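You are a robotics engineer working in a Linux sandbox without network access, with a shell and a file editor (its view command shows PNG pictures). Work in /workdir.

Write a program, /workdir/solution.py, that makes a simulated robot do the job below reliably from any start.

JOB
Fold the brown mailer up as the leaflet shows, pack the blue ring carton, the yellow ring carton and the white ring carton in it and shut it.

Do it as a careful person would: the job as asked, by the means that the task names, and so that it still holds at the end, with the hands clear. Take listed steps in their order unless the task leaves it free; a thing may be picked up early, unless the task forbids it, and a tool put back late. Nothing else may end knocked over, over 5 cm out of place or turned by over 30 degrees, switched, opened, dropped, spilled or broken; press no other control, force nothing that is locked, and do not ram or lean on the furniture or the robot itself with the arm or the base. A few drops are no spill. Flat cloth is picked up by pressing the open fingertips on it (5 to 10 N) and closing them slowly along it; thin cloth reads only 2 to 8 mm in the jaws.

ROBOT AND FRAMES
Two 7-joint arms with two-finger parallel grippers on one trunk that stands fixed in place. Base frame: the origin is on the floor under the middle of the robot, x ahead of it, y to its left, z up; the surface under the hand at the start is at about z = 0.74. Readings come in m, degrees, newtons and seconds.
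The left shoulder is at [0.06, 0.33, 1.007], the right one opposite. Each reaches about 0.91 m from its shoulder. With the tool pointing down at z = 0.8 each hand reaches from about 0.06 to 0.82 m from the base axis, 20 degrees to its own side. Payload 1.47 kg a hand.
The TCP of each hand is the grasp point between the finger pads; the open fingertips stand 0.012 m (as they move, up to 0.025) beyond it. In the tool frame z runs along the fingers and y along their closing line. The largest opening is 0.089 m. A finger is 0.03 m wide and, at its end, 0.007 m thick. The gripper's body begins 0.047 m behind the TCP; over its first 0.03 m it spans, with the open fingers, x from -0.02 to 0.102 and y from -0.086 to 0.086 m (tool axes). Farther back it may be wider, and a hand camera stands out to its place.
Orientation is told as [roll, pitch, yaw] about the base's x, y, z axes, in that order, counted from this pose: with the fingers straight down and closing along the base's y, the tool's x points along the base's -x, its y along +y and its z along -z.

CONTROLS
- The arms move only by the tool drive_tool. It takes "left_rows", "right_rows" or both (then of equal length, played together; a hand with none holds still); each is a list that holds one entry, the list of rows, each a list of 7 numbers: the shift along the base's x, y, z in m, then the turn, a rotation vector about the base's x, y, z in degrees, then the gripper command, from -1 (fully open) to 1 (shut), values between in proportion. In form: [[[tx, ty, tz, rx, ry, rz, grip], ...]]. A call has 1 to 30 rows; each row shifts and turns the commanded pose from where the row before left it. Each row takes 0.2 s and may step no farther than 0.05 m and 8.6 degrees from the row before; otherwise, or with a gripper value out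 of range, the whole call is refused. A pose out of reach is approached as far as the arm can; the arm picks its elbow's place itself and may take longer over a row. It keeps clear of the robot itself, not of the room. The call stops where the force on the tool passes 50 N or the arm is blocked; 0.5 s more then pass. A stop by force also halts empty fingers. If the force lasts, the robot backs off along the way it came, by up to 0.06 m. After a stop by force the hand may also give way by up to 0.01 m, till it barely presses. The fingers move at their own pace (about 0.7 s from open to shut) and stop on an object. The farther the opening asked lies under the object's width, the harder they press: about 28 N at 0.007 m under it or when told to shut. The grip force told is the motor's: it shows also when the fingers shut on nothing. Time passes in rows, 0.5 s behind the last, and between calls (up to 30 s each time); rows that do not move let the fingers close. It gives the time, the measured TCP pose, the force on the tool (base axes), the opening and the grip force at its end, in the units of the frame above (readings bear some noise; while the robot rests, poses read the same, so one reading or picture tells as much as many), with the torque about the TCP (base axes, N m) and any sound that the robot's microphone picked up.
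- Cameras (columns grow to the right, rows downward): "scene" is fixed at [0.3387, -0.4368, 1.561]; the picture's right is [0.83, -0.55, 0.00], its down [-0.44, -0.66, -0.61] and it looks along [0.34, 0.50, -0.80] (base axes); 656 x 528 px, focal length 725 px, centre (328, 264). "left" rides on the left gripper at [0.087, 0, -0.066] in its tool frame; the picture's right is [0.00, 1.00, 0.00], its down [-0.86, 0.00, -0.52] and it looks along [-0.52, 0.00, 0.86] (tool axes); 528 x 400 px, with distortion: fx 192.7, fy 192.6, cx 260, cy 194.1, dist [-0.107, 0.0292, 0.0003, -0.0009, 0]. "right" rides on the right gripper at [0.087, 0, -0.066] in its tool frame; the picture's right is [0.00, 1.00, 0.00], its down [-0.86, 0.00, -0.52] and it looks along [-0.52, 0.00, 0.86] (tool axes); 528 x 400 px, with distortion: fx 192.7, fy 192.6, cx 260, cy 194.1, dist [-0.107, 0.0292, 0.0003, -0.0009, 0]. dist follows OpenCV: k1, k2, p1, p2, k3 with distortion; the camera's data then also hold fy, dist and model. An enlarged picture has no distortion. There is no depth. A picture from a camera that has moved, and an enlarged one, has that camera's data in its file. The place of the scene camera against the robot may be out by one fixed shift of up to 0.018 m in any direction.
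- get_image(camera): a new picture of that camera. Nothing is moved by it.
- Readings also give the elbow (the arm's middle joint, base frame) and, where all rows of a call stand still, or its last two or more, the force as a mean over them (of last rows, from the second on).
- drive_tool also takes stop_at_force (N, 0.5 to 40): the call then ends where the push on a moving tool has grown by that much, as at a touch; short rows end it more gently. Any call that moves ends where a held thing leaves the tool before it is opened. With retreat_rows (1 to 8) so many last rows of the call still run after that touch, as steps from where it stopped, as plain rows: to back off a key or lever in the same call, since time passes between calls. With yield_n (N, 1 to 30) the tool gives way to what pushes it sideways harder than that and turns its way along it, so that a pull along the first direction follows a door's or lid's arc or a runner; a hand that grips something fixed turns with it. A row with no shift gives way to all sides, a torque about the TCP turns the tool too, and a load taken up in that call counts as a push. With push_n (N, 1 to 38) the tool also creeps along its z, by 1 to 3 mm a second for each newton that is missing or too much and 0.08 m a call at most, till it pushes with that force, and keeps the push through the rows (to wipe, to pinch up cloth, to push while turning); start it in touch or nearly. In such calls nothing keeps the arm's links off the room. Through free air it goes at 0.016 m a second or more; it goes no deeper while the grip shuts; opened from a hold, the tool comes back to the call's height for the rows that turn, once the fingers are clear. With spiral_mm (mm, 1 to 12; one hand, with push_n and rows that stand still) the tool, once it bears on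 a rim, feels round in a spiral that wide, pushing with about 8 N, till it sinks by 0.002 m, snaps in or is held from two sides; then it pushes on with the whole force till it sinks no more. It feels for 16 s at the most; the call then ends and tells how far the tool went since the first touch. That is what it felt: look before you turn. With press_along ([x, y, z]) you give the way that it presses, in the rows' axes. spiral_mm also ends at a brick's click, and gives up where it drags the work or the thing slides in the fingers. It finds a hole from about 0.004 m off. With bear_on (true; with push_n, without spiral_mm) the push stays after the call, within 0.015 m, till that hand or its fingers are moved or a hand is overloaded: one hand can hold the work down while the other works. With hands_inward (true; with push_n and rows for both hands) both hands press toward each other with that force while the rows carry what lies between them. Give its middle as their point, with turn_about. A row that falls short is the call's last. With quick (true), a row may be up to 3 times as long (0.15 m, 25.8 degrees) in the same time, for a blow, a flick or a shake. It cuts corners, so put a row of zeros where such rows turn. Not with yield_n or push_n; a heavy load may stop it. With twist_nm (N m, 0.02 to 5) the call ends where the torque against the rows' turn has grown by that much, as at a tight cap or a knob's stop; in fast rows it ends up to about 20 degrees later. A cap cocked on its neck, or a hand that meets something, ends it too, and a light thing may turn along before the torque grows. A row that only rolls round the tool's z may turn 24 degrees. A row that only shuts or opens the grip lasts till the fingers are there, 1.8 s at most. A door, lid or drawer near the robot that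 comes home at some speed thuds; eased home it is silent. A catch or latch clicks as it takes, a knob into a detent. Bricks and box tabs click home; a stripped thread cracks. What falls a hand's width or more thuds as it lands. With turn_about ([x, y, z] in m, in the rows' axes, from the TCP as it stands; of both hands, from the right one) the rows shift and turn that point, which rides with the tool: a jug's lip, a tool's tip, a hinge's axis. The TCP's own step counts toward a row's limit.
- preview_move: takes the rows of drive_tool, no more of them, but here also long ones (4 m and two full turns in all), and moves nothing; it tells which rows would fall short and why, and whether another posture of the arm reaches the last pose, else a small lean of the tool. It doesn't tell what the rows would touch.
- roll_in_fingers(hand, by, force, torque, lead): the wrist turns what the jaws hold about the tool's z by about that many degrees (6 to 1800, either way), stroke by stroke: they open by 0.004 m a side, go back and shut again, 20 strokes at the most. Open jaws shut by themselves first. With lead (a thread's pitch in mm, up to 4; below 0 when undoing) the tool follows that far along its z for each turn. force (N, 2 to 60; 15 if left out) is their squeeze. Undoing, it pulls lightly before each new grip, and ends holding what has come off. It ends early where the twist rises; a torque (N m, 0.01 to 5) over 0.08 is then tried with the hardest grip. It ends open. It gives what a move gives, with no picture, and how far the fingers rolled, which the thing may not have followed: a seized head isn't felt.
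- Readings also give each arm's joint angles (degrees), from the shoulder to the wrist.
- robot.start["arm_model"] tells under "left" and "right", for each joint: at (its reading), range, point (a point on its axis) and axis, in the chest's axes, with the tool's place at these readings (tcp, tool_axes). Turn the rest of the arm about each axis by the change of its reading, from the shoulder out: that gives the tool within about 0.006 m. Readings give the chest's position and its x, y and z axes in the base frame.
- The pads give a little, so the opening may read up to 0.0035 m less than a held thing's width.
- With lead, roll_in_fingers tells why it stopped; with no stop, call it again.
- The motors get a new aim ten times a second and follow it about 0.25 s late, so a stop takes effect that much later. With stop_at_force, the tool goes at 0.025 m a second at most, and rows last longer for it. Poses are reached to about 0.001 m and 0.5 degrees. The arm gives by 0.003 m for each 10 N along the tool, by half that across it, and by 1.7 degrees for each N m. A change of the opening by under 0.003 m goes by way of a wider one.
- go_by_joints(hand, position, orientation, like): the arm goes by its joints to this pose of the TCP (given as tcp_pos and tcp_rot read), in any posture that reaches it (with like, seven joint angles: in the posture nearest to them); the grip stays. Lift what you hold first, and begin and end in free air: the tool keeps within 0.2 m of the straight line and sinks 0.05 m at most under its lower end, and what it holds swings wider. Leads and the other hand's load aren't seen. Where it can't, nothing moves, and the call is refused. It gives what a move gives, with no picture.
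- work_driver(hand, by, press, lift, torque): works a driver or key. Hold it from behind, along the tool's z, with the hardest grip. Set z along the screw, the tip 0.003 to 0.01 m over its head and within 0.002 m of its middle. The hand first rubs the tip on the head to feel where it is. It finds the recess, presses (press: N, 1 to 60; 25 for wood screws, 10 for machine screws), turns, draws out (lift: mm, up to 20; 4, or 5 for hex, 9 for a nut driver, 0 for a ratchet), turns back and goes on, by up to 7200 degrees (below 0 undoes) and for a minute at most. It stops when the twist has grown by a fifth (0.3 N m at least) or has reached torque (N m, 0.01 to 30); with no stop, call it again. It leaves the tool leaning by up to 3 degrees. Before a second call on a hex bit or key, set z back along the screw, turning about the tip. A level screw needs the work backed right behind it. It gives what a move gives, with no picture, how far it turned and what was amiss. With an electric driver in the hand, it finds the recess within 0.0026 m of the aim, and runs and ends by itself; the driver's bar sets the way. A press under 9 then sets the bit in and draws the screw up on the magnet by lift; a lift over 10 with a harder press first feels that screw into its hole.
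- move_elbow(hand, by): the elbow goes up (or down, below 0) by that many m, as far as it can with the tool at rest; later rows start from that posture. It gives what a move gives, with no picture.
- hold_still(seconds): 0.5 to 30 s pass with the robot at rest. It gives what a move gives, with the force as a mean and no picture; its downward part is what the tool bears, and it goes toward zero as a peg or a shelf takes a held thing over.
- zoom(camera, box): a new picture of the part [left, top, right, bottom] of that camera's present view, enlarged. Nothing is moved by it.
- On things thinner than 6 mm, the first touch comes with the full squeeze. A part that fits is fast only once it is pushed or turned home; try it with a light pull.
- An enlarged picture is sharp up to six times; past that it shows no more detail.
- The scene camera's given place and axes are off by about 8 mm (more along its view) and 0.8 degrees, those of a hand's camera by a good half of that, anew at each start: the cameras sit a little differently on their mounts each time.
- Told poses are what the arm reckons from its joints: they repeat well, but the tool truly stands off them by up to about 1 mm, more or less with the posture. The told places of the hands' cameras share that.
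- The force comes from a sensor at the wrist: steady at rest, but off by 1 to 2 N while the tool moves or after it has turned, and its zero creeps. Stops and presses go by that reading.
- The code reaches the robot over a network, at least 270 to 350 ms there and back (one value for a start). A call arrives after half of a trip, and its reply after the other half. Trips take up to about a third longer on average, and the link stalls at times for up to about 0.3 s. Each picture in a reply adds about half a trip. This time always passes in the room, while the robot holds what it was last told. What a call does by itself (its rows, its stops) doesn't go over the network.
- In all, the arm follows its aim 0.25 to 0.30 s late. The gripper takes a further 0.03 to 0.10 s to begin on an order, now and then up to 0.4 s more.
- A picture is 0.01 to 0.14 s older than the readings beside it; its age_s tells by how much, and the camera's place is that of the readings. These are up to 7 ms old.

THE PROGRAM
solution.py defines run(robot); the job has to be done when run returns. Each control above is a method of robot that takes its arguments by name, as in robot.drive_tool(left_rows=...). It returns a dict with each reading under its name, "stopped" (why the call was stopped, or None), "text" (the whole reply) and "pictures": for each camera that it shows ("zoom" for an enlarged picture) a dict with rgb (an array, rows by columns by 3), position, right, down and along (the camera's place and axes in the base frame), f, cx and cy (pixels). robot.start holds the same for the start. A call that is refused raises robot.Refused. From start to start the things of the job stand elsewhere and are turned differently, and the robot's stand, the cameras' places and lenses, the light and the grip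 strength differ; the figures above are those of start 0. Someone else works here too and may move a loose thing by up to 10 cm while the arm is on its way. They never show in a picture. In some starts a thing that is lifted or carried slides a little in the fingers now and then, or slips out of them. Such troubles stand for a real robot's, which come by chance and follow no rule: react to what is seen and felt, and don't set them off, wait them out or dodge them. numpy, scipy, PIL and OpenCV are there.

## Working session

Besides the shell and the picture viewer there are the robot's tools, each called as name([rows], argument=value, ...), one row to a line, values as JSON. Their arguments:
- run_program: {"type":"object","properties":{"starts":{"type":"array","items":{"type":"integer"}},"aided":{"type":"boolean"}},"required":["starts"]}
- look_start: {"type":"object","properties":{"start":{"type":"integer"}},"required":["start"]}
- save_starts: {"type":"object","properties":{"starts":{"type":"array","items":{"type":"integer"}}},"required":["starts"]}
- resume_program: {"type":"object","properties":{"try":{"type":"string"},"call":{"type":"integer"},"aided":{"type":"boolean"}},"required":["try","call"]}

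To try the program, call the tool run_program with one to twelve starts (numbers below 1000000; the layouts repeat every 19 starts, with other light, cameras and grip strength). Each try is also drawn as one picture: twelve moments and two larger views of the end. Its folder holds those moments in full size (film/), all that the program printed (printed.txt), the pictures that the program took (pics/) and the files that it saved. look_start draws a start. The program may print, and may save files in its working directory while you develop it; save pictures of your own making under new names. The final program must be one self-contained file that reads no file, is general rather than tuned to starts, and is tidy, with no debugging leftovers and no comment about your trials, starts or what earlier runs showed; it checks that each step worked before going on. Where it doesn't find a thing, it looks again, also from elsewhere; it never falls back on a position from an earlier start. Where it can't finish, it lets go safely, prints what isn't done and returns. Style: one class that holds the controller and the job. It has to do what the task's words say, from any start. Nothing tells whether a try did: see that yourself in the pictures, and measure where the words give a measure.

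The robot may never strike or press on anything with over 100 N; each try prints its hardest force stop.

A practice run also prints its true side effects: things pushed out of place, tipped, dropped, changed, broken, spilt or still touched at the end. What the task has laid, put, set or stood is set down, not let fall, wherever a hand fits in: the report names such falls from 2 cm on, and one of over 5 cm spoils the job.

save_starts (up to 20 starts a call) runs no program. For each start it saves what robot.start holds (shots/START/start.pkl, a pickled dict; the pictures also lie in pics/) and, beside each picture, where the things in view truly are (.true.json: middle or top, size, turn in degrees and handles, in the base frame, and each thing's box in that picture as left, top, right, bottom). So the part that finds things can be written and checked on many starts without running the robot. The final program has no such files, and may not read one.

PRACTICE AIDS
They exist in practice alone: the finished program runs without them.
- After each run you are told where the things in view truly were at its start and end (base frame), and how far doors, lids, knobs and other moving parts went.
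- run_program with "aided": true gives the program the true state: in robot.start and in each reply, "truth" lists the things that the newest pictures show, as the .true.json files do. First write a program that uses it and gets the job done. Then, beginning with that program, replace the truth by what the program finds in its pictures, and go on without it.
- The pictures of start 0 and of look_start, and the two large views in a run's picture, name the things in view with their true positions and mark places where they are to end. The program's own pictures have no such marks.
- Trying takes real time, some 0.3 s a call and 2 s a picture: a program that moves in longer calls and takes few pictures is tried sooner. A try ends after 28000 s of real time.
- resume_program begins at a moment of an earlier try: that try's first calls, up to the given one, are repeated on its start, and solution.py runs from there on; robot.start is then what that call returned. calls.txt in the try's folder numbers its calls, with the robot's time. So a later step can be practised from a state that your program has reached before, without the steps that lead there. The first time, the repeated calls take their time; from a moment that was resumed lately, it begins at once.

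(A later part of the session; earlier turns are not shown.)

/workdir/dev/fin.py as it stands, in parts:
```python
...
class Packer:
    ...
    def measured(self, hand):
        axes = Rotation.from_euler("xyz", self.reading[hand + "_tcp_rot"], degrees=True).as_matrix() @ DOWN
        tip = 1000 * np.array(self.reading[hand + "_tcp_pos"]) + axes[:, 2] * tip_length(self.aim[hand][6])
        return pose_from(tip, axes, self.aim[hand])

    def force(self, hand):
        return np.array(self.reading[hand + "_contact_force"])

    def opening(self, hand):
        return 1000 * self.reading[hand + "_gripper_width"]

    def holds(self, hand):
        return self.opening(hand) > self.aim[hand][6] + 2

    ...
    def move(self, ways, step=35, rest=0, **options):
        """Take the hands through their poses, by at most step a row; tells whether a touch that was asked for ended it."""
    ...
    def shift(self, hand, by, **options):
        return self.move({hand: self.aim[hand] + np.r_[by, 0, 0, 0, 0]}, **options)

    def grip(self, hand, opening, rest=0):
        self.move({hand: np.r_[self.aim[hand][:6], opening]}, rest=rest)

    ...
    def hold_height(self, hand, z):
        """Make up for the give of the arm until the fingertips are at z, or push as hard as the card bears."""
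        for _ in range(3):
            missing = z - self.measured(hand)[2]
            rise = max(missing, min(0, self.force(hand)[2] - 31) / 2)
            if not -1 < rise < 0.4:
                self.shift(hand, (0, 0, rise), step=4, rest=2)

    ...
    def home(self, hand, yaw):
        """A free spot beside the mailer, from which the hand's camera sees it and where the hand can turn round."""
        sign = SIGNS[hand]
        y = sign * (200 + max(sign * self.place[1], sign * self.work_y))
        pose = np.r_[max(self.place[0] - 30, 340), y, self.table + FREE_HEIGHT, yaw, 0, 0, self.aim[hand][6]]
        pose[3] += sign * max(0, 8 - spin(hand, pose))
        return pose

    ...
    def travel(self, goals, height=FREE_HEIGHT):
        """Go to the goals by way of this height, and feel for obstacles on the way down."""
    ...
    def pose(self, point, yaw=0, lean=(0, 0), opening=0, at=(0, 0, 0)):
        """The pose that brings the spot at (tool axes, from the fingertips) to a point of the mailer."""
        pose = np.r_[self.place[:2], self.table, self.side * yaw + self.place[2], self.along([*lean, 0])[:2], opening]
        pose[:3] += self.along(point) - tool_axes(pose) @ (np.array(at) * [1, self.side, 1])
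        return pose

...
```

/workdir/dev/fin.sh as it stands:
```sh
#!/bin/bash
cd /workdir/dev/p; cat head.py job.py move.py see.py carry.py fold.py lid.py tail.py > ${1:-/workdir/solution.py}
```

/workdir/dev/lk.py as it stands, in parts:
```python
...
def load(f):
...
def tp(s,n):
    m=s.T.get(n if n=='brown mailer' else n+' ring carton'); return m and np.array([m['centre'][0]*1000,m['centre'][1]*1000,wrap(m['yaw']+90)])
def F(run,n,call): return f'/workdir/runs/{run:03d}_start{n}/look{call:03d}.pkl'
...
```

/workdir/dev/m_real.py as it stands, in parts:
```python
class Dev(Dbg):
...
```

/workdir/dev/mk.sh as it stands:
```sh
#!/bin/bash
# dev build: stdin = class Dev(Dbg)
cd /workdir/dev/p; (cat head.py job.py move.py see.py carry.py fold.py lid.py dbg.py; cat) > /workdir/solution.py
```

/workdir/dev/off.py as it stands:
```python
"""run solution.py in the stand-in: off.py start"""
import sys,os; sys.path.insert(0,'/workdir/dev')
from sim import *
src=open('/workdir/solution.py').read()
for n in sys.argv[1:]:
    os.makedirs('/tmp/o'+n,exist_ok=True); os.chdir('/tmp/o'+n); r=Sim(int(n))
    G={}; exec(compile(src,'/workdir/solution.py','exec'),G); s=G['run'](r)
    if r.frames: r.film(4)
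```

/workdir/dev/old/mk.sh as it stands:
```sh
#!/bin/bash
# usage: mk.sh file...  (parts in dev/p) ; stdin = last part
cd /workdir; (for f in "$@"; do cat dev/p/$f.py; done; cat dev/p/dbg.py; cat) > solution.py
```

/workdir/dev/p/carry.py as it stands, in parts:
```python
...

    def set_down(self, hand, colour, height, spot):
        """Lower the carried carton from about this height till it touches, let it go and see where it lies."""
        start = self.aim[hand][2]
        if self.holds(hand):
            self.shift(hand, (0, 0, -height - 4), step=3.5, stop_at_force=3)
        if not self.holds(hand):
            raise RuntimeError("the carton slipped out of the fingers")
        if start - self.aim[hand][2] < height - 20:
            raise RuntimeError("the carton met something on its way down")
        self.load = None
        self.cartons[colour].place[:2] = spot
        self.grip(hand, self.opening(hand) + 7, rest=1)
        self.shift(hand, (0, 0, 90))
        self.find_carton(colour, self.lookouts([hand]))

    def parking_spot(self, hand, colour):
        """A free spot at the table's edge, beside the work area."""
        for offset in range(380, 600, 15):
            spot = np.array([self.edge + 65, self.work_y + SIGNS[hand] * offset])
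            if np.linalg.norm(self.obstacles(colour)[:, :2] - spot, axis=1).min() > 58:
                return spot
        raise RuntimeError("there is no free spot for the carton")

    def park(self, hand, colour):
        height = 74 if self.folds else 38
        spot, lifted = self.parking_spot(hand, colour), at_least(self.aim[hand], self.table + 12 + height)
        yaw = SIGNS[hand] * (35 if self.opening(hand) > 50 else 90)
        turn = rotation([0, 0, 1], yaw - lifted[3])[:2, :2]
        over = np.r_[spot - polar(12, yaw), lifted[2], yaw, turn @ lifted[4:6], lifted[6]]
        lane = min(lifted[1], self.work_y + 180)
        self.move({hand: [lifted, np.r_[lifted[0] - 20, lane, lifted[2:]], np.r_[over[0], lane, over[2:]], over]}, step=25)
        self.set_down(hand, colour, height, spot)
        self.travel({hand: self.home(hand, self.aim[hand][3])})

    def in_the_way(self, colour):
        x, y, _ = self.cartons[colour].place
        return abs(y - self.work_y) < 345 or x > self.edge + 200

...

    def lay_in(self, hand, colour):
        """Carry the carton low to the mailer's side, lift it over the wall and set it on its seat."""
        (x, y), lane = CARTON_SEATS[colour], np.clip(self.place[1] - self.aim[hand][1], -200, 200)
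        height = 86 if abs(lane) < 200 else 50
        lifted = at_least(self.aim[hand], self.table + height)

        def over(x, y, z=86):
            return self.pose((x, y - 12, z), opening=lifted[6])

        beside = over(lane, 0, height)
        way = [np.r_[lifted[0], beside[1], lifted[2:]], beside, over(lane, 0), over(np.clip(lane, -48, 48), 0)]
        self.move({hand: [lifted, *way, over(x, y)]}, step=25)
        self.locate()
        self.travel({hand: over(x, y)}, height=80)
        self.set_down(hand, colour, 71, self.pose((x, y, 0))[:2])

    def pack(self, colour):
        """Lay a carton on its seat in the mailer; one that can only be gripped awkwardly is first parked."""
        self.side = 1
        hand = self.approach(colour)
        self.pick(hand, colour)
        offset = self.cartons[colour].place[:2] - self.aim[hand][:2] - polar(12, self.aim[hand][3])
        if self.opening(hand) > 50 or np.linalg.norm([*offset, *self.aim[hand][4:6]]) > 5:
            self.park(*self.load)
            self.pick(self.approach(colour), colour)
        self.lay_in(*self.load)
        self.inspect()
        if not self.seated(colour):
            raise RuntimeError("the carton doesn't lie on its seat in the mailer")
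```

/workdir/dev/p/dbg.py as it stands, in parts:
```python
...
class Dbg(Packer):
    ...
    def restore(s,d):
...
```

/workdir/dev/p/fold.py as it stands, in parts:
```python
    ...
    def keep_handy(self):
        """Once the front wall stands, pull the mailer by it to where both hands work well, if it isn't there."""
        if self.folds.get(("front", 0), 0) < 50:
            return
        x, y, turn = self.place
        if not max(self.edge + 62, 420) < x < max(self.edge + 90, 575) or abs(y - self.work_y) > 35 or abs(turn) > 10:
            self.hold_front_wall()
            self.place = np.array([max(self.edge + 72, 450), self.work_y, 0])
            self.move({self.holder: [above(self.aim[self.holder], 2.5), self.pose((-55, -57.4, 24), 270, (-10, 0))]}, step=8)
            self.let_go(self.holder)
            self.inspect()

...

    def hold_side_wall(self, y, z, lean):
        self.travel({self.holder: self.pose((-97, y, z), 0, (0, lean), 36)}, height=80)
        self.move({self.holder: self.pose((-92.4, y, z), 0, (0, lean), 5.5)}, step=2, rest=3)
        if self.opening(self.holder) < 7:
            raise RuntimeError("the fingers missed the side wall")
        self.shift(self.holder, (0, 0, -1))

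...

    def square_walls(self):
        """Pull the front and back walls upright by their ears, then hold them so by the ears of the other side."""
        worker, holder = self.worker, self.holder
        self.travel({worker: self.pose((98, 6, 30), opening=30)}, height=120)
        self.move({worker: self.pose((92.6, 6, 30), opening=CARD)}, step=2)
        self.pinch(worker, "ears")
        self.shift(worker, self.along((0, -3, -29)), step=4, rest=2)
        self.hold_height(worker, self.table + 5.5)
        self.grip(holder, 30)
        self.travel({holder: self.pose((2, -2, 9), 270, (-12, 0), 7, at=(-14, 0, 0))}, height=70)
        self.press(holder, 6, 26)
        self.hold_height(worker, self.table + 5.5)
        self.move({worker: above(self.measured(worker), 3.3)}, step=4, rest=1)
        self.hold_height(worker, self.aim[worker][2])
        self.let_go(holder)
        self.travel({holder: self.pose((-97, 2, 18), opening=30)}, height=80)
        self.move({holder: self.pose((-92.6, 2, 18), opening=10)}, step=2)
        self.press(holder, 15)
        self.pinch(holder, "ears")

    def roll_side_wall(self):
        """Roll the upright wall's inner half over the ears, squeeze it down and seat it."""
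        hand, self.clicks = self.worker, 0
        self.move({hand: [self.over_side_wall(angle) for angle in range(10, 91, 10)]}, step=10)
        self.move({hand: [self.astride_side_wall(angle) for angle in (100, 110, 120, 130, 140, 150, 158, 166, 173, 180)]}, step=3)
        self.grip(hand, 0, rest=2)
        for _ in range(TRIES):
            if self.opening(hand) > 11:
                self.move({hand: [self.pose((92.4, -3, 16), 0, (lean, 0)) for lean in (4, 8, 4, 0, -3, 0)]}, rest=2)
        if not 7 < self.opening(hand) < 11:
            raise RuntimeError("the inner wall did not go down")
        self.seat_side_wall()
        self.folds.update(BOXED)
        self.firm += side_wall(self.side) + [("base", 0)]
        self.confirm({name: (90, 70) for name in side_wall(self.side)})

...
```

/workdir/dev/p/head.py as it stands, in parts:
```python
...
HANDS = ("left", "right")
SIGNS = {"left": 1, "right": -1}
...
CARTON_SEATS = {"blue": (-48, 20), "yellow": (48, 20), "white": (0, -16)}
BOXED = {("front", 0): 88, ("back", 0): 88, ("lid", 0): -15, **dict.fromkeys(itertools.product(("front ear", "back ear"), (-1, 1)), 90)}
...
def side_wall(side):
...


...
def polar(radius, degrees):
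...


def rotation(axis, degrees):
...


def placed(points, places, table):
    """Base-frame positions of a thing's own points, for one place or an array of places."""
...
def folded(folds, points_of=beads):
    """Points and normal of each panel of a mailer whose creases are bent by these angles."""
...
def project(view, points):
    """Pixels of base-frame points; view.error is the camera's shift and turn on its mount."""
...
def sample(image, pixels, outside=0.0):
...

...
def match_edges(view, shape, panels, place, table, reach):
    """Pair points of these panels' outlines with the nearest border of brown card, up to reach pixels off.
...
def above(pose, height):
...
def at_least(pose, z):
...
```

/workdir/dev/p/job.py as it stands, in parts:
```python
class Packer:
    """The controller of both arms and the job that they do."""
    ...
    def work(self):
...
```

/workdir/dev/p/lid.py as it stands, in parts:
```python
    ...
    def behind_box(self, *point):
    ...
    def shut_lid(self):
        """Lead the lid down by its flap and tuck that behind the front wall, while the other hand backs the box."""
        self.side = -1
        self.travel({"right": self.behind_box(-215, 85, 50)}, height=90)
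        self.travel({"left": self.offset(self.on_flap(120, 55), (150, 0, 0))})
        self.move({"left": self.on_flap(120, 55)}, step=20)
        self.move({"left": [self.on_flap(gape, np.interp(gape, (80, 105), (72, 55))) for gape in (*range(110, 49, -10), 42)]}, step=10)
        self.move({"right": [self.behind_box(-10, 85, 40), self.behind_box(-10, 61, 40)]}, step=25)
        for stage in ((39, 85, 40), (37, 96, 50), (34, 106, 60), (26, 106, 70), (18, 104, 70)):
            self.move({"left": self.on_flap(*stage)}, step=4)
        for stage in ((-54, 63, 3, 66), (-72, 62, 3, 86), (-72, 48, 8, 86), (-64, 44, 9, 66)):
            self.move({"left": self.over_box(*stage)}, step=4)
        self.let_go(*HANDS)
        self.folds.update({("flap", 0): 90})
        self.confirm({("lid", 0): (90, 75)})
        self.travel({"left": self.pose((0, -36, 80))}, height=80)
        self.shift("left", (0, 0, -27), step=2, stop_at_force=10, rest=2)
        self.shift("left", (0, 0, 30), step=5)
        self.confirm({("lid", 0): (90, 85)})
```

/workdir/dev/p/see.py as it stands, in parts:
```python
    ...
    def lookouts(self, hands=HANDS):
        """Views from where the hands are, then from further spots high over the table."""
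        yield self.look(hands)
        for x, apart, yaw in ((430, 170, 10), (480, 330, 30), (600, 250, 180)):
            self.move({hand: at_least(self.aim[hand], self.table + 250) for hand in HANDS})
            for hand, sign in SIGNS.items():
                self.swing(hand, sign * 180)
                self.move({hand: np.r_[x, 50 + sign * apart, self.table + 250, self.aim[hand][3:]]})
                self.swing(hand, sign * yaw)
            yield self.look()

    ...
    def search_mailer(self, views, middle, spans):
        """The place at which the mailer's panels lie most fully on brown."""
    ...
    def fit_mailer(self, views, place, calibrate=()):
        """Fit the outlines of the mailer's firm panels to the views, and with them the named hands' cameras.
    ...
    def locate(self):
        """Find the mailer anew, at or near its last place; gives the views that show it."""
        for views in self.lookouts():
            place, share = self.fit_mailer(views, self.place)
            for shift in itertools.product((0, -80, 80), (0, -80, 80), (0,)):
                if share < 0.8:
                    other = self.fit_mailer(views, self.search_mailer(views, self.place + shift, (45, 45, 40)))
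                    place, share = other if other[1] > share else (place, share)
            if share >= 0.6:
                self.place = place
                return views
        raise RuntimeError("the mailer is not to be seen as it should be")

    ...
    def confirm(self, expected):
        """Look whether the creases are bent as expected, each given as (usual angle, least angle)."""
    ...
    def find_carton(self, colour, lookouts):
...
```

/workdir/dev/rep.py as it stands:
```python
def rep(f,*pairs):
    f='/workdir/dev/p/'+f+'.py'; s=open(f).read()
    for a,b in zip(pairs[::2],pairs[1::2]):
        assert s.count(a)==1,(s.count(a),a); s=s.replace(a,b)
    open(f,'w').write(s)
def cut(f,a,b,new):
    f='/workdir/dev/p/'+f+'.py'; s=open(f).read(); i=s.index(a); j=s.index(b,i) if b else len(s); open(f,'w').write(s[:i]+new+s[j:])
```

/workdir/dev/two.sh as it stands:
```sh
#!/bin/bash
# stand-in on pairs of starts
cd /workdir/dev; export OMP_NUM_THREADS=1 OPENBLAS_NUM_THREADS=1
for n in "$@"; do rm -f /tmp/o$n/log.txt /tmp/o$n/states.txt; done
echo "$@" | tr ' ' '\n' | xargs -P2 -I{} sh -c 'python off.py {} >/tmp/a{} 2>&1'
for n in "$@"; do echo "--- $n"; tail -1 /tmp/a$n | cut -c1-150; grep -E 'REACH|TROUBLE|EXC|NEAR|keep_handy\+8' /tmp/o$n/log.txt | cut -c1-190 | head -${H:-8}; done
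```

```bash
cd /workdir/dev; ls *.sh m_*.py; cat > e1.py <<'E'
from rep import *
rep('move','min(0, self.force(hand)[2] - 31) / 2','min(0, self.force(hand)[2] - 38) / 2')
rep('fold','''        self.move({worker: above(self.measured(worker), 3.3)}, step=4, rest=1)''',
'''        relief = 3.3 if self.force(worker)[2] > 14 else 1.5
        self.move({worker: above(self.measured(worker), relief)}, step=4, rest=1)''',
'''        self.folds.update(BOXED)
        self.firm += side_wall(self.side) + [("base", 0)]
        self.confirm({name: (90, 70) for name in side_wall(self.side)})''',
'''        self.folds.update({**BOXED, ("top", self.side): 90})
        self.firm += side_wall(self.side) + [("base", 0)]
        self.confirm({("outer", self.side): (90, 70), ("inner", self.side): (90, 70)})''',
'''        if self.folds.get(("front", 0), 0) < 50:
            return''','''        if self.folds.get(("front", 0), 0) < 50 or self.folds["lid", 0] > 15:
            return''',
'''"""Once the front wall stands, pull the mailer by it to where both hands work well, if it isn't there."""''',
'''"""While the front wall stands free, pull the mailer by it to where both hands work well, if it isn't there."""''')
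rep('lid','''        self.move({"right": [self.behind_box(-10, 85, 40)''','''        self.folds["lid", 0] = 25
        self.move({"right": [self.behind_box(-10, 85, 40)''')
cut('carry','    def set_down','    def parking_spot','''    def set_down(self, hand, colour, spot):
        """Lower the carried carton till it touches, let it go and see where it lies."""
        if self.holds(hand):
            self.shift(hand, (0, 0, self.table + 8 - self.aim[hand][2]), step=3.5, stop_at_force=3)
        if not self.holds(hand):
            raise RuntimeError("the carton slipped out of the fingers")
        if self.aim[hand][2] > self.table + 34:
            raise RuntimeError("the carton met something on its way down")
        self.load = None
        self.cartons[colour].place[:2] = spot
        self.grip(hand, self.opening(hand) + 7, rest=1)
        self.shift(hand, (0, 0, 90))
        self.find_carton(colour, self.lookouts([hand]))

''')
cut('carry','    def park(','    def in_the_way','''    def park(self, hand, colour):
        """Carry the carton low to the table's edge, along that to a free spot, and set it down."""
        height = self.table + (86 if self.folds else 50)
        spot, lifted = self.parking_spot(hand, colour), at_least(self.aim[hand], height)
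        yaw = SIGNS[hand] * (35 if self.opening(hand) > 50 else 90)
        turn = rotation([0, 0, 1], yaw - lifted[3])[:2, :2]
        over = np.r_[spot - polar(12, yaw), height, yaw, turn @ lifted[4:6], lifted[6]]
        lane = lifted[1] if self.folds else min(lifted[1], self.work_y + 180)
        self.move({hand: [lifted, np.r_[lifted[0] - 20, lane, lifted[2:]], np.r_[over[0], lane, lifted[2], over[3:]], over]}, step=25)
        self.set_down(hand, colour, spot)
        self.travel({hand: self.home(hand, self.aim[hand][3])})

''')
cut('carry','    def lay_in','    def pack','''    def lay_in(self, hand, colour):
        """Carry the carton low to the mailer's side, ahead of the lid, lift it over the wall and set it on its seat."""
        (x, y), lane = CARTON_SEATS[colour], np.clip(self.place[1] - self.aim[hand][1], -200, 200)
        height = 86 if abs(lane) < 200 else 50
        lifted, expected = at_least(self.aim[hand], self.table + height), self.place

        def over(x, y, z=86):
            return self.pose((x, y - 12, z), opening=lifted[6])

        beside = over(lane, 0, height)
        front = min(lifted[0], beside[0])
        way = [lifted, np.r_[front, lifted[1:]], np.r_[front, beside[1:]], beside, over(lane, 0), over(np.clip(lane, -48, 48), 0)]
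        self.move({hand: [*way, over(x, y)]}, step=25)
        self.locate()
        if abs(self.place - expected).max() > 15:
            raise RuntimeError("the mailer has moved")
        self.travel({hand: over(x, y)}, height=80)
        self.set_down(hand, colour, self.pose((x, y, 0))[:2])

''')
rep('carry','''            raise RuntimeError("the carton doesn't lie on its seat in the mailer")
''','''            raise RuntimeError("the carton doesn't lie on its seat in the mailer")
        if all(map(self.seated, CARTON_SEATS)):
            self.work_y = 0
''')
E
python e1.py
cat > res.py <<'E'
"""res.py RUN START WORDS [LASTWORDS] -> builds dev solution that resumes there"""
import sys,subprocess
from numpy import array
import numpy as np
run,n,words=sys.argv[1:4]; last=sys.argv[4] if len(sys.argv)>4 else 'shut the lid'
for l in open(f'/workdir/runs/{run}_start{n}/states.txt'):
    w,call,st=eval(l)
    if words in w: break
else: sys.exit('no such step')
extra=sys.stdin.read() if not sys.stdin.isatty() else ''
src=f'''class Dev(Dbg):
    CHEAT=False
    def main(s):
        s.restore({st!r}); s.work()
    def steps(s):
        S=Packer.steps(s); i=next(i for i,x in enumerate(S) if {words!r} in x[0]); j=next(i for i,x in enumerate(S) if {last!r} in x[0]); return S[i:j+1]
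{extra}'''
subprocess.run(['/workdir/dev/mk.sh'],input=src.encode()); print(w,'call',call)
E
python res.py 038 45 "roll the left" "right wall's tabs" </dev/null; sed -n 1,3p /workdir/runs/038_start45/calls.txt | cut -c1-150
cat > sg.py <<'E'
from lk import *
import collections
R=collections.defaultdict(list)
for f in sorted(glob.glob('/workdir/runs/038_start4[5789]/look*.pkl')+glob.glob('/workdir/runs/037_start[018]/look*.pkl')):
    s,V=load(f)
    if s.place is None or 'locate' not in s.where: continue
    sh=folded(s.folds); p=tp(s,'brown mailer')
    pts=np.vstack([q for q,_ in folded(s.folds,dots).values()])
    br=np.concatenate([sample(v.brown,project(v,placed(pts,p,s.table))) for v in V])
    R[len(s.folds),len(s.firm)].append((sum(match_edges(v,sh,s.firm,p,s.table,3)[3] for v in V),br.sum()/abs(br).sum()))
for k,v in sorted(R.items()): v=np.array(v); print(k,len(v),v.min(0).round(2),v.max(0).round(2))
s,V=load(F(38,54,300)); sh=folded(s.folds); pts=np.vstack([q for q,_ in folded(s.folds,dots).values()])
for p in (np.array([360.8,250.9,68.2]),tp(s,'brown mailer')):
    br=np.concatenate([sample(v.brown,project(v,placed(pts,p,s.table))) for v in V])
    print(sum(match_edges(v,sh,s.firm,p,s.table,3)[3] for v in V),br.sum()/abs(br).sum())
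E
OMP_NUM_THREADS=1 python sg.py
```

```text
fin.sh
log.sh
m_cheat.py
m_early.py
m_real.py
mk.sh
two.sh
raise and roll the left side wall call 143
1 0.2 s get_image
2 0.7 s get_image
3 5.8 s go_by_joints
(0, 17) 29 [128.    0.9] [361.     0.97]
(2, 6) 7 [102.     0.88] [110.     0.95]
(3, 6) 8 [101.     0.89] [112.     0.97]
(5, 6) 8 [109.     0.89] [120.     0.95]
(7, 3) 4 [61.    0.84] [67.    0.95]
(7, 6) 7 [128.     0.79] [134.     0.88]
(10, 7) 7 [199.     0.98] [218.   1.]
(13, 9) 51 [323.     0.68] [377.   1.]
(14, 9) 7 [347.     0.74] [365.     0.78]
(15, 9) 7 [246.     0.65] [316.     0.78]
(16, 9) 21 [242.     0.76] [368.     0.99]
112 0.61531425
176 0.94634527
```

```bash
cd /workdir/dev; cat > e1.py <<'E'
from rep import *
rep('see','''            self.move({hand: at_least(self.aim[hand], self.table + 250) for hand in HANDS})
''','''            high = {hand: at_least(self.aim[hand], self.table + 250) for hand in HANDS}
            aside = {"left": max(high["left"][1], 220), "right": min(high["right"][1], -120)}
            self.move({hand: [pose, np.r_[pose[0], aside[hand], pose[2:]]] for hand, pose in high.items()})
''','''            for shift in itertools.product((0, -80, 80), (0, -80, 80), (0,)):
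                if share < 0.8:
                    other = self.fit_mailer(views, self.search_mailer(views, self.place + shift, (45, 45, 40)))
                    place, share = other if other[1] > share else (place, share)
''','''            if share < 0.8:
                shifts = itertools.product((0, -80, 80), (0, -80, 80), (0,))
                guesses = [place, *(self.search_mailer(views, self.place + shift, (45, 45, 40)) for shift in shifts)]
                place, share = max((self.fit_mailer(views, guess) for guess in guesses), key=lambda fit: fit[1])
''')
E
python e1.py; python res.py 038 45 "roll the left" "right wall's tabs" </dev/null
```

```text
raise and roll the left side wall call 143
```

resume_program(try="038_start45", call=143, aided=true)

```text
start 45: the program ran to its end; ended at 538 s after 95 calls; force stops 0; side effects: none; picture: runs/039_start45/film.png
truly, at the start (base frame, m): brown mailer middle [0.566, 0.217, 0.741], turned -121.0 degrees; blue ring carton middle [0.553, 0.499, 0.754], turned -3.0 degrees; brown mailer inside top [0.569, 0.215, 0.743], turned -121.0 degrees; yellow ring carton middle [0.759, 0.316, 0.754], turned 150.0 degrees; white ring carton middle [0.695, -0.135, 0.754], turned 137.0 degrees; brown mailer right inner wall middle [0.47, 0.059, 0.741], turned to 0.0 degrees (shut 90.0, open 0.0); brown mailer right wall top middle [0.486, 0.085, 0.741], turned to 0.0 degrees (shut 90.0, open 0.0); brown mailer left front ear middle [0.555, 0.361, 0.741], turned to -0.0 degrees (shut 90.0, open 0.0); brown mailer right outer wall middle [0.502, 0.112, 0.741], turned to -0.0 degrees (shut 90.0, open 0.0); brown mailer right back ear middle [0.576, 0.073, 0.741], turned to 0.0 degrees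 (shut 90.0, open 0.0); brown mailer right front ear middle [0.433, 0.16, 0.741], turned to -0.0 degrees (shut 90.0, open 0.0); brown mailer left wall top middle [0.645, 0.35, 0.741], turned to 0.0 degrees (shut 90.0, open 0.0); brown mailer left outer wall middle [0.629, 0.323, 0.741], turned to -0.0 degrees (shut 90.0, open 0.0); brown mailer front wall middle [0.493, 0.261, 0.741], turned to 0.0 degrees (shut 90.0, open 0.0); brown mailer left inner wall middle [0.661, 0.376, 0.741], turned to 0.0 degrees (shut 90.0, open 0.0); steel flask middle [0.665, 0.605, 0.807], turned -90.0 degrees
truly, at the end (base frame, m): brown mailer middle [0.538, 0.092, 0.741], turned -88.0 degrees; blue ring carton middle [0.553, 0.499, 0.754], turned -3.0 degrees; brown mailer inside top [0.542, 0.092, 0.743], turned -88.0 degrees; yellow ring carton middle [0.499, 0.575, 0.754], turned -180.0 degrees; white ring carton middle [0.499, -0.29, 0.754], turned 180.0 degrees; brown mailer left lid wing middle [0.611, 0.198, 0.851], turned to 0.0 degrees (shut 90.0, open 0.0); brown mailer right lid wing middle [0.614, -0.011, 0.852], turned to 8.6 degrees (shut 90.0, open 0.0); brown mailer left wall top middle [0.536, 0.184, 0.797], turned to 90.0 degrees (shut 90.0, open 0.0); brown mailer right wall top middle [0.541, -0.001, 0.797], turned to 88.5 degrees (shut 90.0, open 0.0); brown mailer right front ear middle [0.508, -0.002, 0.769], turned to 89.5 degrees (shut 90.0, open 0.0); brown mailer left outer wall middle [0.536, 0.188, 0.769], turned to 89.5 degrees (shut 90.0, open 0.0); brown mailer left front ear middle [0.503, 0.184, 0.769], turned to 89.5 degrees (shut 90.0, open 0.0); brown mailer right outer wall middle [0.541, -0.004, 0.769], turned to 89.5 degrees (shut 90.0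, open 0.0); brown mailer left inner wall middle [0.536, 0.181, 0.769], turned to 89.3 degrees (shut 90.0, open 0.0); brown mailer right inner wall middle [0.541, 0.003, 0.77], turned to 90.7 degrees (shut 90.0, open 0.0); brown mailer left back ear middle [0.569, 0.185, 0.769], turned to 89.5 degrees (shut 90.0, open 0.0)
truly, parts that move: brown mailer right inner wall turns from 90 (shut) to 0 (open) degrees: 0 at the start, 0 to 107.6 on the way, 90.7 at the end; brown mailer right wall top turns from 90 (shut) to 0 (open) degrees: 0 at the start, 0 to 89.6 on the way, 88.5 at the end; brown mailer left front ear turns from 90 (shut) to 0 (open) degrees: -0 at the start, -4.6 to 167.2 on the way, 89.5 at the end; brown mailer right outer wall turns from 90 (shut) to 0 (open) degrees: -0 at the start, -0 to 90.4 on the way, 89.5 at the end; brown mailer right back ear turns from 90 (shut) to 0 (open) degrees: 0 at the start, -21.4 to 155.5 on the way, 89.5 at the end; brown mailer right front ear turns from 90 (shut) to 0 (open) degrees: -0 at the start, -4.6 to 161.7 on the way, 89.5 at the end; brown mailer left wall top turns from 90 (shut) to 0 (open) degrees: 0 at the start, 0 to 92.2 on the way, 90 at the end; brown mailer left outer wall turns from 90 (shut) to 0 (open) degrees: -0 at the start, -0 to 90.4 on the way, 89.5 at the end
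The mailer is packed and shut.
```

```bash
cd /workdir/dev; python sq.py 039 | sed 's/ (p [0-9/]*)//g' | cut -c1-360; python st.py 039 | cut -c1-200;  python res.py 038 40 "pack the blue" </dev/null
```

```text
039_45 w3.2 90/67 | 6 y5 z15 f-8,28 92/84 | h y5 z13 f-10,32 92/86 | h y5 z9 f-9,32 92/90 | h y5 z7 f-10,35 92/92 | h y6 z7 f-7,34 92/92 | h y6 z7 f-8,36 92/92 | h y5 z10 f2,-2 89/89 | end 89/89 | end 89/89
039_45  || F89 B89 w19.1:83/83 w18.9:83/83 w9.2:72/108 || F89 B88 w18.9:82/86 w15.2:73/100 w9.7:73/108 END 90 88 89
pack the blue carton call 230
```

resume_program(try="038_start40", call=230, aided=true)

```text
start 40: the program ran to its end; ended at 853 s after 160 calls; force stops 0; side effects: none; picture: runs/040_start40/film.png
truly, at the start (base frame, m): brown mailer middle [0.593, -0.113, 0.741], turned -127.0 degrees; blue ring carton middle [0.501, 0.346, 0.754], turned 47.0 degrees; brown mailer inside top [0.597, -0.115, 0.743], turned -127.0 degrees; yellow ring carton middle [0.633, 0.158, 0.754], turned 147.0 degrees; white ring carton middle [0.475, -0.361, 0.754], turned -4.0 degrees; brown mailer right front ear middle [0.456, -0.157, 0.741], turned to -0.0 degrees (shut 90.0, open 0.0); brown mailer right wall top middle [0.501, -0.237, 0.741], turned to 0.0 degrees (shut 90.0, open 0.0); brown mailer right inner wall middle [0.483, -0.261, 0.741], turned to 0.0 degrees (shut 90.0, open 0.0); brown mailer right outer wall middle [0.52, -0.212, 0.741], turned to -0.0 degrees (shut 90.0, open 0.0); brown mailer front wall middle [0.525, -0.062, 0.741], turned to 0.0 degrees (shut 90.0, open 0.0); brown mailer right back ear middle [0.59, -0.257, 0.741], turned to 0.0 degrees (shut 90.0, open 0.0); brown mailer left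 front ear middle [0.596, 0.032, 0.741], turned to -0.0 degrees (shut 90.0, open 0.0); brown mailer back wall middle [0.662, -0.164, 0.741], turned to -0.0 degrees (shut 90.0, open 0.0); brown mailer right lid wing middle [0.667, -0.298, 0.741], turned to 0.0 degrees (shut 90.0, open 0.0); steel flask middle [0.615, 0.455, 0.807], turned -90.0 degrees; brown mailer left outer wall middle [0.667, -0.014, 0.741], turned to -0.0 degrees (shut 90.0, open 0.0)
truly, at the end (base frame, m): brown mailer right wall top middle [0.494, -0.085, 0.797], turned to 89.0 degrees (shut 90.0, open 0.0); brown mailer left wall top middle [0.486, 0.1, 0.797], turned to 89.8 degrees (shut 90.0, open 0.0); brown mailer right front ear middle [0.461, -0.086, 0.768], turned to 89.5 degrees (shut 90.0, open 0.0); brown mailer right outer wall middle [0.494, -0.088, 0.769], turned to 89.5 degrees (shut 90.0, open 0.0); brown mailer left outer wall middle [0.486, 0.104, 0.769], turned to 89.5 degrees (shut 90.0, open 0.0); brown mailer right lid wing middle [0.493, -0.077, 0.774], turned to 89.3 degrees (shut 90.0, open 0.0); brown mailer right inner wall middle [0.494, -0.081, 0.77], turned to 90.3 degrees (shut 90.0, open 0.0); brown mailer left lid wing middle [0.487, 0.093, 0.774], turned to 88.9 degrees (shut 90.0, open 0.0); brown mailer left inner wall middle [0.487, 0.097, 0.77], turned to 89.5 degrees (shut 90.0, open 0.0); brown mailer lid middle [0.49, 0.008, 0.794], turned to 91.0 degrees (shut 90.0, open 0.0); brown mailer front wall middle [0.432, 0.005, 0.769], turned to 88.3 degrees (shut 90.0, open 0.0); brown mailer tuck flap middle [0.435, 0.006, 0.768], turned to 88.5 degrees (shut 90.0, open 0.0); brown mailer back wall middle [0.547, 0.01, 0.769], turned to 91.4 degrees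 (shut 90.0, open 0.0); steel flask middle [0.615, 0.455, 0.807], turned -90.0 degrees
truly, parts that move: brown mailer right front ear turns from 90 (shut) to 0 (open) degrees: -0 at the start, -0 to 165 on the way, 89.5 at the end; brown mailer right wall top turns from 90 (shut) to 0 (open) degrees: 0 at the start, 0 to 92.5 on the way, 89 at the end; brown mailer right inner wall turns from 90 (shut) to 0 (open) degrees: 0 at the start, 0 to 109 on the way, 90.3 at the end; brown mailer right outer wall turns from 90 (shut) to 0 (open) degrees: -0 at the start, -0 to 90.4 on the way, 89.5 at the end; brown mailer front wall turns from 90 (shut) to 0 (open) degrees: 0 at the start, -2.9 to 133.9 on the way, 88.3 at the end; brown mailer right back ear turns from 90 (shut) to 0 (open) degrees: 0 at the start, -27.9 to 155.3 on the way, 89.5 at the end; brown mailer left front ear turns from 90 (shut) to 0 (open) degrees: -0 at the start, -0 to 160.7 on the way, 89.5 at the end; brown mailer back wall turns from 90 (shut) to 0 (open) degrees: -0 at the start, -0.1 to 147 on the way, 91.4 at the end
The mailer is packed and shut.
```

```bash
cd /workdir/runs/040_start40; grep -E "TROUBLE|EXC|FOLDS|keep_handy|==" log.txt | cut -c1-200; cd /workdir/dev; python res.py 038 44 "pack the white" </dev/null
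```

```text
== pack the blue carton 0
== pack the yellow carton 20
== pack the white carton 39
== fold the right wing 58
== bend the tuck flap 83
== fold the left wing 102
== shut the lid 127
FOLDS {'F': 88, 'B': 91, 'lid': 91, 'tuck': 88, 'Lfe': 90, 'Lbe': 90, 'Lo': 90, 'Lt': 90, 'Li': 90, 'Lw': 89, 'Rfe': 90, 'Rbe': 90, 'Ro': 90, 'Rt': 89, 'Ri': 90, 'Rw': 89}
pack the white carton call 305
```

resume_program(try="038_start44", call=305, aided=true)

```text
start 44: the program ran to its end; ended at 961 s after 138 calls; force stops 0; side effects: none; picture: runs/041_start44/film.png
truly, at the start (base frame, m): brown mailer middle [0.59, 0.048, 0.741], turned 55.0 degrees; blue ring carton middle [0.7, 0.361, 0.754], turned -113.0 degrees; brown mailer inside top [0.586, 0.05, 0.743], turned 55.0 degrees; yellow ring carton middle [0.53, 0.318, 0.754], turned 27.0 degrees; white ring carton middle [0.583, -0.233, 0.754], turned -174.0 degrees; brown mailer left inner wall middle [0.485, -0.104, 0.741], turned to 0.0 degrees (shut 90.0, open 0.0); brown mailer left wall top middle [0.502, -0.079, 0.741], turned to 0.0 degrees (shut 90.0, open 0.0); brown mailer left outer wall middle [0.52, -0.054, 0.741], turned to -0.0 degrees (shut 90.0, open 0.0); brown mailer left back ear middle [0.454, -0.002, 0.741], turned to 0.0 degrees (shut 90.0, open 0.0); brown mailer left front ear middle [0.592, -0.097, 0.741], turned to -0.0 degrees (shut 90.0, open 0.0); brown mailer left lid wing middle [0.391, 0.058, 0.741], turned to 0.0 degrees (shut 90.0, open 0.0); brown mailer back wall middle [0.52, 0.096, 0.741], turned to -0.0 degrees (shut 90.0, open 0.0); brown mailer tuck flap middle [0.385, 0.189, 0.741], turned to -0.0 degrees (shut 90.0, open 0.0);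 brown mailer front wall middle [0.659, 0.0, 0.741], turned to 0.0 degrees (shut 90.0, open 0.0); brown mailer lid middle [0.451, 0.143, 0.741], turned to -0.0 degrees (shut 90.0, open 0.0); brown mailer right lid wing middle [0.509, 0.23, 0.741], turned to 0.0 degrees (shut 90.0, open 0.0)
truly, at the end (base frame, m): brown mailer right wall top middle [0.508, -0.091, 0.797], turned to 87.9 degrees (shut 90.0, open 0.0); brown mailer left wall top middle [0.508, 0.094, 0.797], turned to 88.5 degrees (shut 90.0, open 0.0); brown mailer right outer wall middle [0.508, -0.095, 0.769], turned to 89.5 degrees (shut 90.0, open 0.0); brown mailer right front ear middle [0.475, -0.091, 0.769], turned to 89.5 degrees (shut 90.0, open 0.0); brown mailer right lid wing middle [0.508, -0.083, 0.774], turned to 89.0 degrees (shut 90.0, open 0.0); brown mailer right inner wall middle [0.508, -0.087, 0.77], turned to 91.4 degrees (shut 90.0, open 0.0); brown mailer left outer wall middle [0.508, 0.097, 0.769], turned to 89.5 degrees (shut 90.0, open 0.0); brown mailer left front ear middle [0.475, 0.094, 0.769], turned to 89.5 degrees (shut 90.0, open 0.0); brown mailer left lid wing middle [0.507, 0.086, 0.774], turned to 89.3 degrees (shut 90.0, open 0.0); brown mailer left inner wall middle [0.508, 0.09, 0.77], turned to 90.7 degrees (shut 90.0, open 0.0); brown mailer lid middle [0.508, 0.001, 0.794], turned to 91.0 degrees (shut 90.0, open 0.0); brown mailer front wall middle [0.45, 0.001, 0.769], turned to 87.9 degrees (shut 90.0, open 0.0); brown mailer tuck flap middle [0.453, 0.001, 0.768], turned to 88.5 degrees (shut 90.0, open 0.0); brown mailer back wall middle [0.565, 0.002, 0.769], turned to 91.4 degrees (shut 90.0, open 0.0); steel flask middle [0.665, 0.505, 0.807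], turned -90.0 degrees
truly, parts that move: brown mailer left inner wall turns from 90 (shut) to 0 (open) degrees: 0 at the start, 0 to 110.1 on the way, 90.7 at the end; brown mailer left wall top turns from 90 (shut) to 0 (open) degrees: 0 at the start, 0 to 91.6 on the way, 88.5 at the end; brown mailer left outer wall turns from 90 (shut) to 0 (open) degrees: -0 at the start, -0 to 90.4 on the way, 89.5 at the end; brown mailer left back ear turns from 90 (shut) to 0 (open) degrees: 0 at the start, -6.6 to 157.3 on the way, 89.5 at the end; brown mailer left front ear turns from 90 (shut) to 0 (open) degrees: -0 at the start, -0 to 159.8 on the way, 89.5 at the end; brown mailer left lid wing turns from 90 (shut) to 0 (open) degrees: 0 at the start, 0 to 171 on the way, 89.3 at the end; brown mailer back wall turns from 90 (shut) to 0 (open) degrees: -0 at the start, -0.2 to 143.6 on the way, 91.4 at the end; brown mailer tuck flap turns from 90 (shut) to 0 (open) degrees: -0 at the start, -0 to 103.4 on the way, 88.5 at the end
The mailer is packed and shut.
```

```bash
cd /workdir/runs/041_start44; grep -E "TROUBLE|EXC|FOLDS|keep_handy|hold_front|==" log.txt | cut -c1-200; cd /workdir/dev; ./mk.sh < m_real.py; ./two.sh 3 1; n=$(grep -n TROUBLE /tmp/o3/log.txt | head -1 | cut -d: -f1); sed -n "$((n-5)),$((n))p" /tmp/o3/log.txt
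```

```text
== pack the white carton 0
== fold the right wing 20
21 hold_front_wall+1:travel t716 L(-201 3 155)f(0 1 0)w45.2 M(0 0 1)-0/0 
23 hold_front_wall+1:travel t724 L(-55 -66 75)f(1 -2 0)w50.4 
24 hold_front_wall+1:travel t728 L(-55 -66 24)f(0 0 0)w50.4 
25 hold_front_wall+2 t730 L(-56 -57 25)f(1 1 1)w3.2 M(1 1 2)-0/0 F=89 
26 hold_front_wall+3:pinch t731 L(-55 -57 25)f(0 2 2)w3.2 M(1 1 1)-0/0 
27 hold_front_wall+4:shift t732 L(-55 -57 25)f(-1 -1 7)w2.8 
28 keep_handy+8 t735 L(-56 -58 25)f(-2 0 3)w2.8 M(-1 0 1)0/0 b(526 49 757 181 0) y(525 -46 757 1 0) w(491 0 757 1 0) 
29 keep_handy+9:let_go t737 L(-56 -58 26)f(0 -1 0)w2.8 M(-1 0 2)0/0 
30 keep_handy+9:let_go t739 L(-56 -58 26)f(0 0 0)w30.0 M(-1 0 1)0/0 
31 keep_handy+9:let_go t740 L(-57 -58 85)f(0 0 0)w30.0 
32 keep_handy+10:inspect t742 L(-200 -30 155)f(0 -1 0)w30.0 R(200 -31 154)f(0 0 0)w45.2 
== bend the tuck flap 61
== fold the left wing 80
== shut the lid 105
FOLDS {'F': 88, 'B': 91, 'lid': 91, 'tuck': 88, 'Lfe': 90, 'Lbe': 90, 'Lo': 90, 'Lt': 88, 'Li': 91, 'Lw': 89, 'Rfe': 90, 'Rbe': 90, 'Ro': 90, 'Rt': 88, 'Ri': 91, 'Rw': 89}
--- 3
Not done: clear the blue carton out of the way; clear the yellow carton out of the way; clear the white carton out of the way; look at the blank again
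TROUBLE the fingers don't hold the carton by its sides
TROUBLE the fingers don't hold the carton by its sides
TROUBLE the fingers don't hold the carton by its sides
TROUBLE the fingers don't hold the carton by its sides
TROUBLE the fingers don't hold the carton by its sides
--- 1
Not done: raise and roll the left side wall; click the left wall's tabs home; raise and roll the right side wall; click the right wall's tabs home; pa
10 pick+2:travel t27 L(-299 102 12)f(0 0 0)w63.9  !NEAR-flask/leftpouter=-22 flask/leftpouter=0
96 keep_handy+8 t228 L(-55 -58 24)f(0 0 0)w2.9 M(0 0 2)0/0 
TROUBLE the outer stands at only 43.3120002027429 degrees
TROUBLE something is in the way of the hand
TROUBLE something is in the way of the hand
225 inspect+2:travel t496 L(-179 -92 155)f(0 0 0)w30.0 R(266 84 154)f(0 0 0)w49.9 M(-42 1 54)-9/66 B=76 lid=-14  !REACH left[1, 7]=8
226 hold_front_wall+1:travel t499 R(55 -66 75)f(0 0 0)w49.9 M(-51 -33 41)-16/43 B=69 lid=-17 Rfe=95  !REACH left[1, 7]=8
227 hold_front_wall+1:travel t501 R(55 -67 56)f(0 0 0)w49.9 M(-53 -38 34)-17/35 B=68 Rfe=85  !REACH left[1, 7]=8 <in row 5 (right hand): the force on the tool changed by as much as was asked
8 approach+4:travel t25 L(208 -470 102)f(0 0 0) 
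9 pick+2:travel t26 L(208 -470 75)f(0 0 0)w63.9 
10 pick+2:travel t30 L(208 -470 12)f(0 0 0)w63.9 
11 pick+3:grip t31 L(208 -470 12)f(0 0 0)w30.0 
12 pick+5:grip t32 L(208 -470 12)f(0 0 0)w63.8 
TROUBLE the fingers don't hold the carton by its sides
```

```bash
cd /workdir/dev; grep -m2 -o "b([^)]*)" /tmp/o3/log.txt; grep -m1 -o "b([^)]*)" /workdir/runs/038_start60/log.txt; grep -E "square_walls|hold_height|roll_side|seat_side" /tmp/o1/log.txt | head -32 | cut -c1-170 | sed 's/square_walls/sq/; s/_side_wall//'
```

```text
b(50 34 19 -18 90)
b(50 34 19 -23 90)
b(597 442 754 4 0)
150 sq+3:travel t343 L(-98 6 120)f(0 0 0)w30.0 M(0 0 2)0/1 
151 sq+3:travel t347 L(-98 6 30)f(0 0 0)w30.0 M(-1 0 2)0/1 
152 sq+4 t349 L(-93 6 30)f(0 0 0)w3.0 M(-1 0 2)-0/1 Lfe=91 Lbe=91 
153 sq+5:pinch t350 L(-93 6 30)f(-1 0 0)w2.9 Rfe=84 
154 sq+6:shift t353 L(-93 1 9)f(-1 -3 17)w2.9 M(0 1 2)-0/0 B=90 
155 hold_height+6:shift t355 L(-93 1 6)f(-1 -4 18)w2.8 B=93 
156 sq+8:grip t356 L(-93 1 5)f(0 -4 17)w2.9 R(55 -57 21)f(0 0 0)w29.8 F=91 Lo=21 
157 sq+9:travel t358 L(-93 1 5)f(0 -4 16)w2.8 R(12 -2 70)f(0 0 0)w7.0 Lo=20 
158 sq+9:travel t361 L(-93 1 5)f(0 -3 16)w2.8 R(12 -2 6)f(0 0 0)w7.0 Lo=18 
159 sq+10:press t363 L(-93 1 5)f(0 -3 16)w2.9 R(12 -2 6)f(-4 5 39)w7.0 
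160 sq+10:press t365 L(-93 1 5)f(0 -3 16)w2.9 R(12 -2 6)f(-1 2 30)w6.9 Lo=17 
161 hold_height+6:shift t367 L(-93 1 5)f(0 -3 14)w2.9 R(12 -2 6)f(-1 2 30)w6.9 
162 hold_height+6:shift t368 L(-93 1 5)f(0 -3 12)w2.9 R(12 -2 6)f(-1 2 30)w6.9 
163 hold_height+6:shift t370 L(-93 1 5)f(0 -3 10)w2.9 R(12 -2 6)f(-1 2 30)w6.9 
164 sq+13 t371 L(-93 1 5)f(0 0 -3)w2.9 R(12 -2 6)f(-1 2 29)w6.9 
165 hold_height+6:shift t373 L(-93 1 5)f(0 0 -5)w2.9 R(12 -2 6)f(-1 2 29)w6.9 Lo=19 
166 hold_height+6:shift t374 L(-93 1 5)f(0 0 -7)w2.9 R(12 -2 6)f(-1 2 29)w6.9 Lo=21 
167 hold_height+6:shift t376 L(-93 1 6)f(0 0 -8)w2.9 R(12 -2 6)f(-1 2 29)w6.9 
168 sq+15:let_go t377 R(12 -2 7)f(0 0 2)w7.0 M(0 1 4)-0/0 
169 sq+15:let_go t378 R(12 -3 7)f(0 -1 2)w29.8 M(0 3 3)0/0 lid=-20  !lid/rightmouter=2
170 sq+15:let_go t380 R(12 -2 85)f(0 0 0)w30.0 M(0 1 5)-0/0 lid=-17 Lo=22 
171 sq+16:travel t382 R(202 -26 155)f(0 0 0)w30.0 
173 sq+16:travel t388 R(97 2 80)f(0 0 0)w30.0 B=92 
174 sq+16:travel t392 R(97 2 18)f(0 0 0)w30.0 
175 sq+17 t393 R(93 2 18)f(0 0 0)w10.0 Rfe=86 Rbe=86 
176 sq+18:press t396 R(93 2 3)f(-3 4 22)w10.1 M(0 1 2)-0/1 
177 sq+18:press t397 R(93 2 3)f(-1 2 22)w10.0 
178 sq+19:pinch t399 R(92 2 3)f(-2 1 22)w2.9 M(-1 1 2)-0/0 F=90 Rfe=90 Rbe=90 
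184 roll+3 t415 L(-83 -3 56)f(0 0 2)w60.0 R(92 2 3)f(-2 1 22)w2.9 Lfe=90 Lbe=90 Lo=90 Lt=62 Li=28 
185 roll+4 t420 L(-92 -3 14)f(0 0 2)w11.4 R(92 2 3)f(-2 1 22)w2.9 Lt=66 Li=111 
186 roll+5:grip t422 L(-93 -3 14)f(-2 0 2)w9.0 R(92 2 3)f(-2 1 22)w2.9 Lt=65 Li=115 
187 seat+4:grip t423 L(-92 -3 13)f(1 0 1)w13.0 R(92 2 3)f(-2 1 22)w2.9 Li=110 
```

```bash
cd /workdir/dev; ./mk.sh < m_real.py
```

```text
(no output)
```

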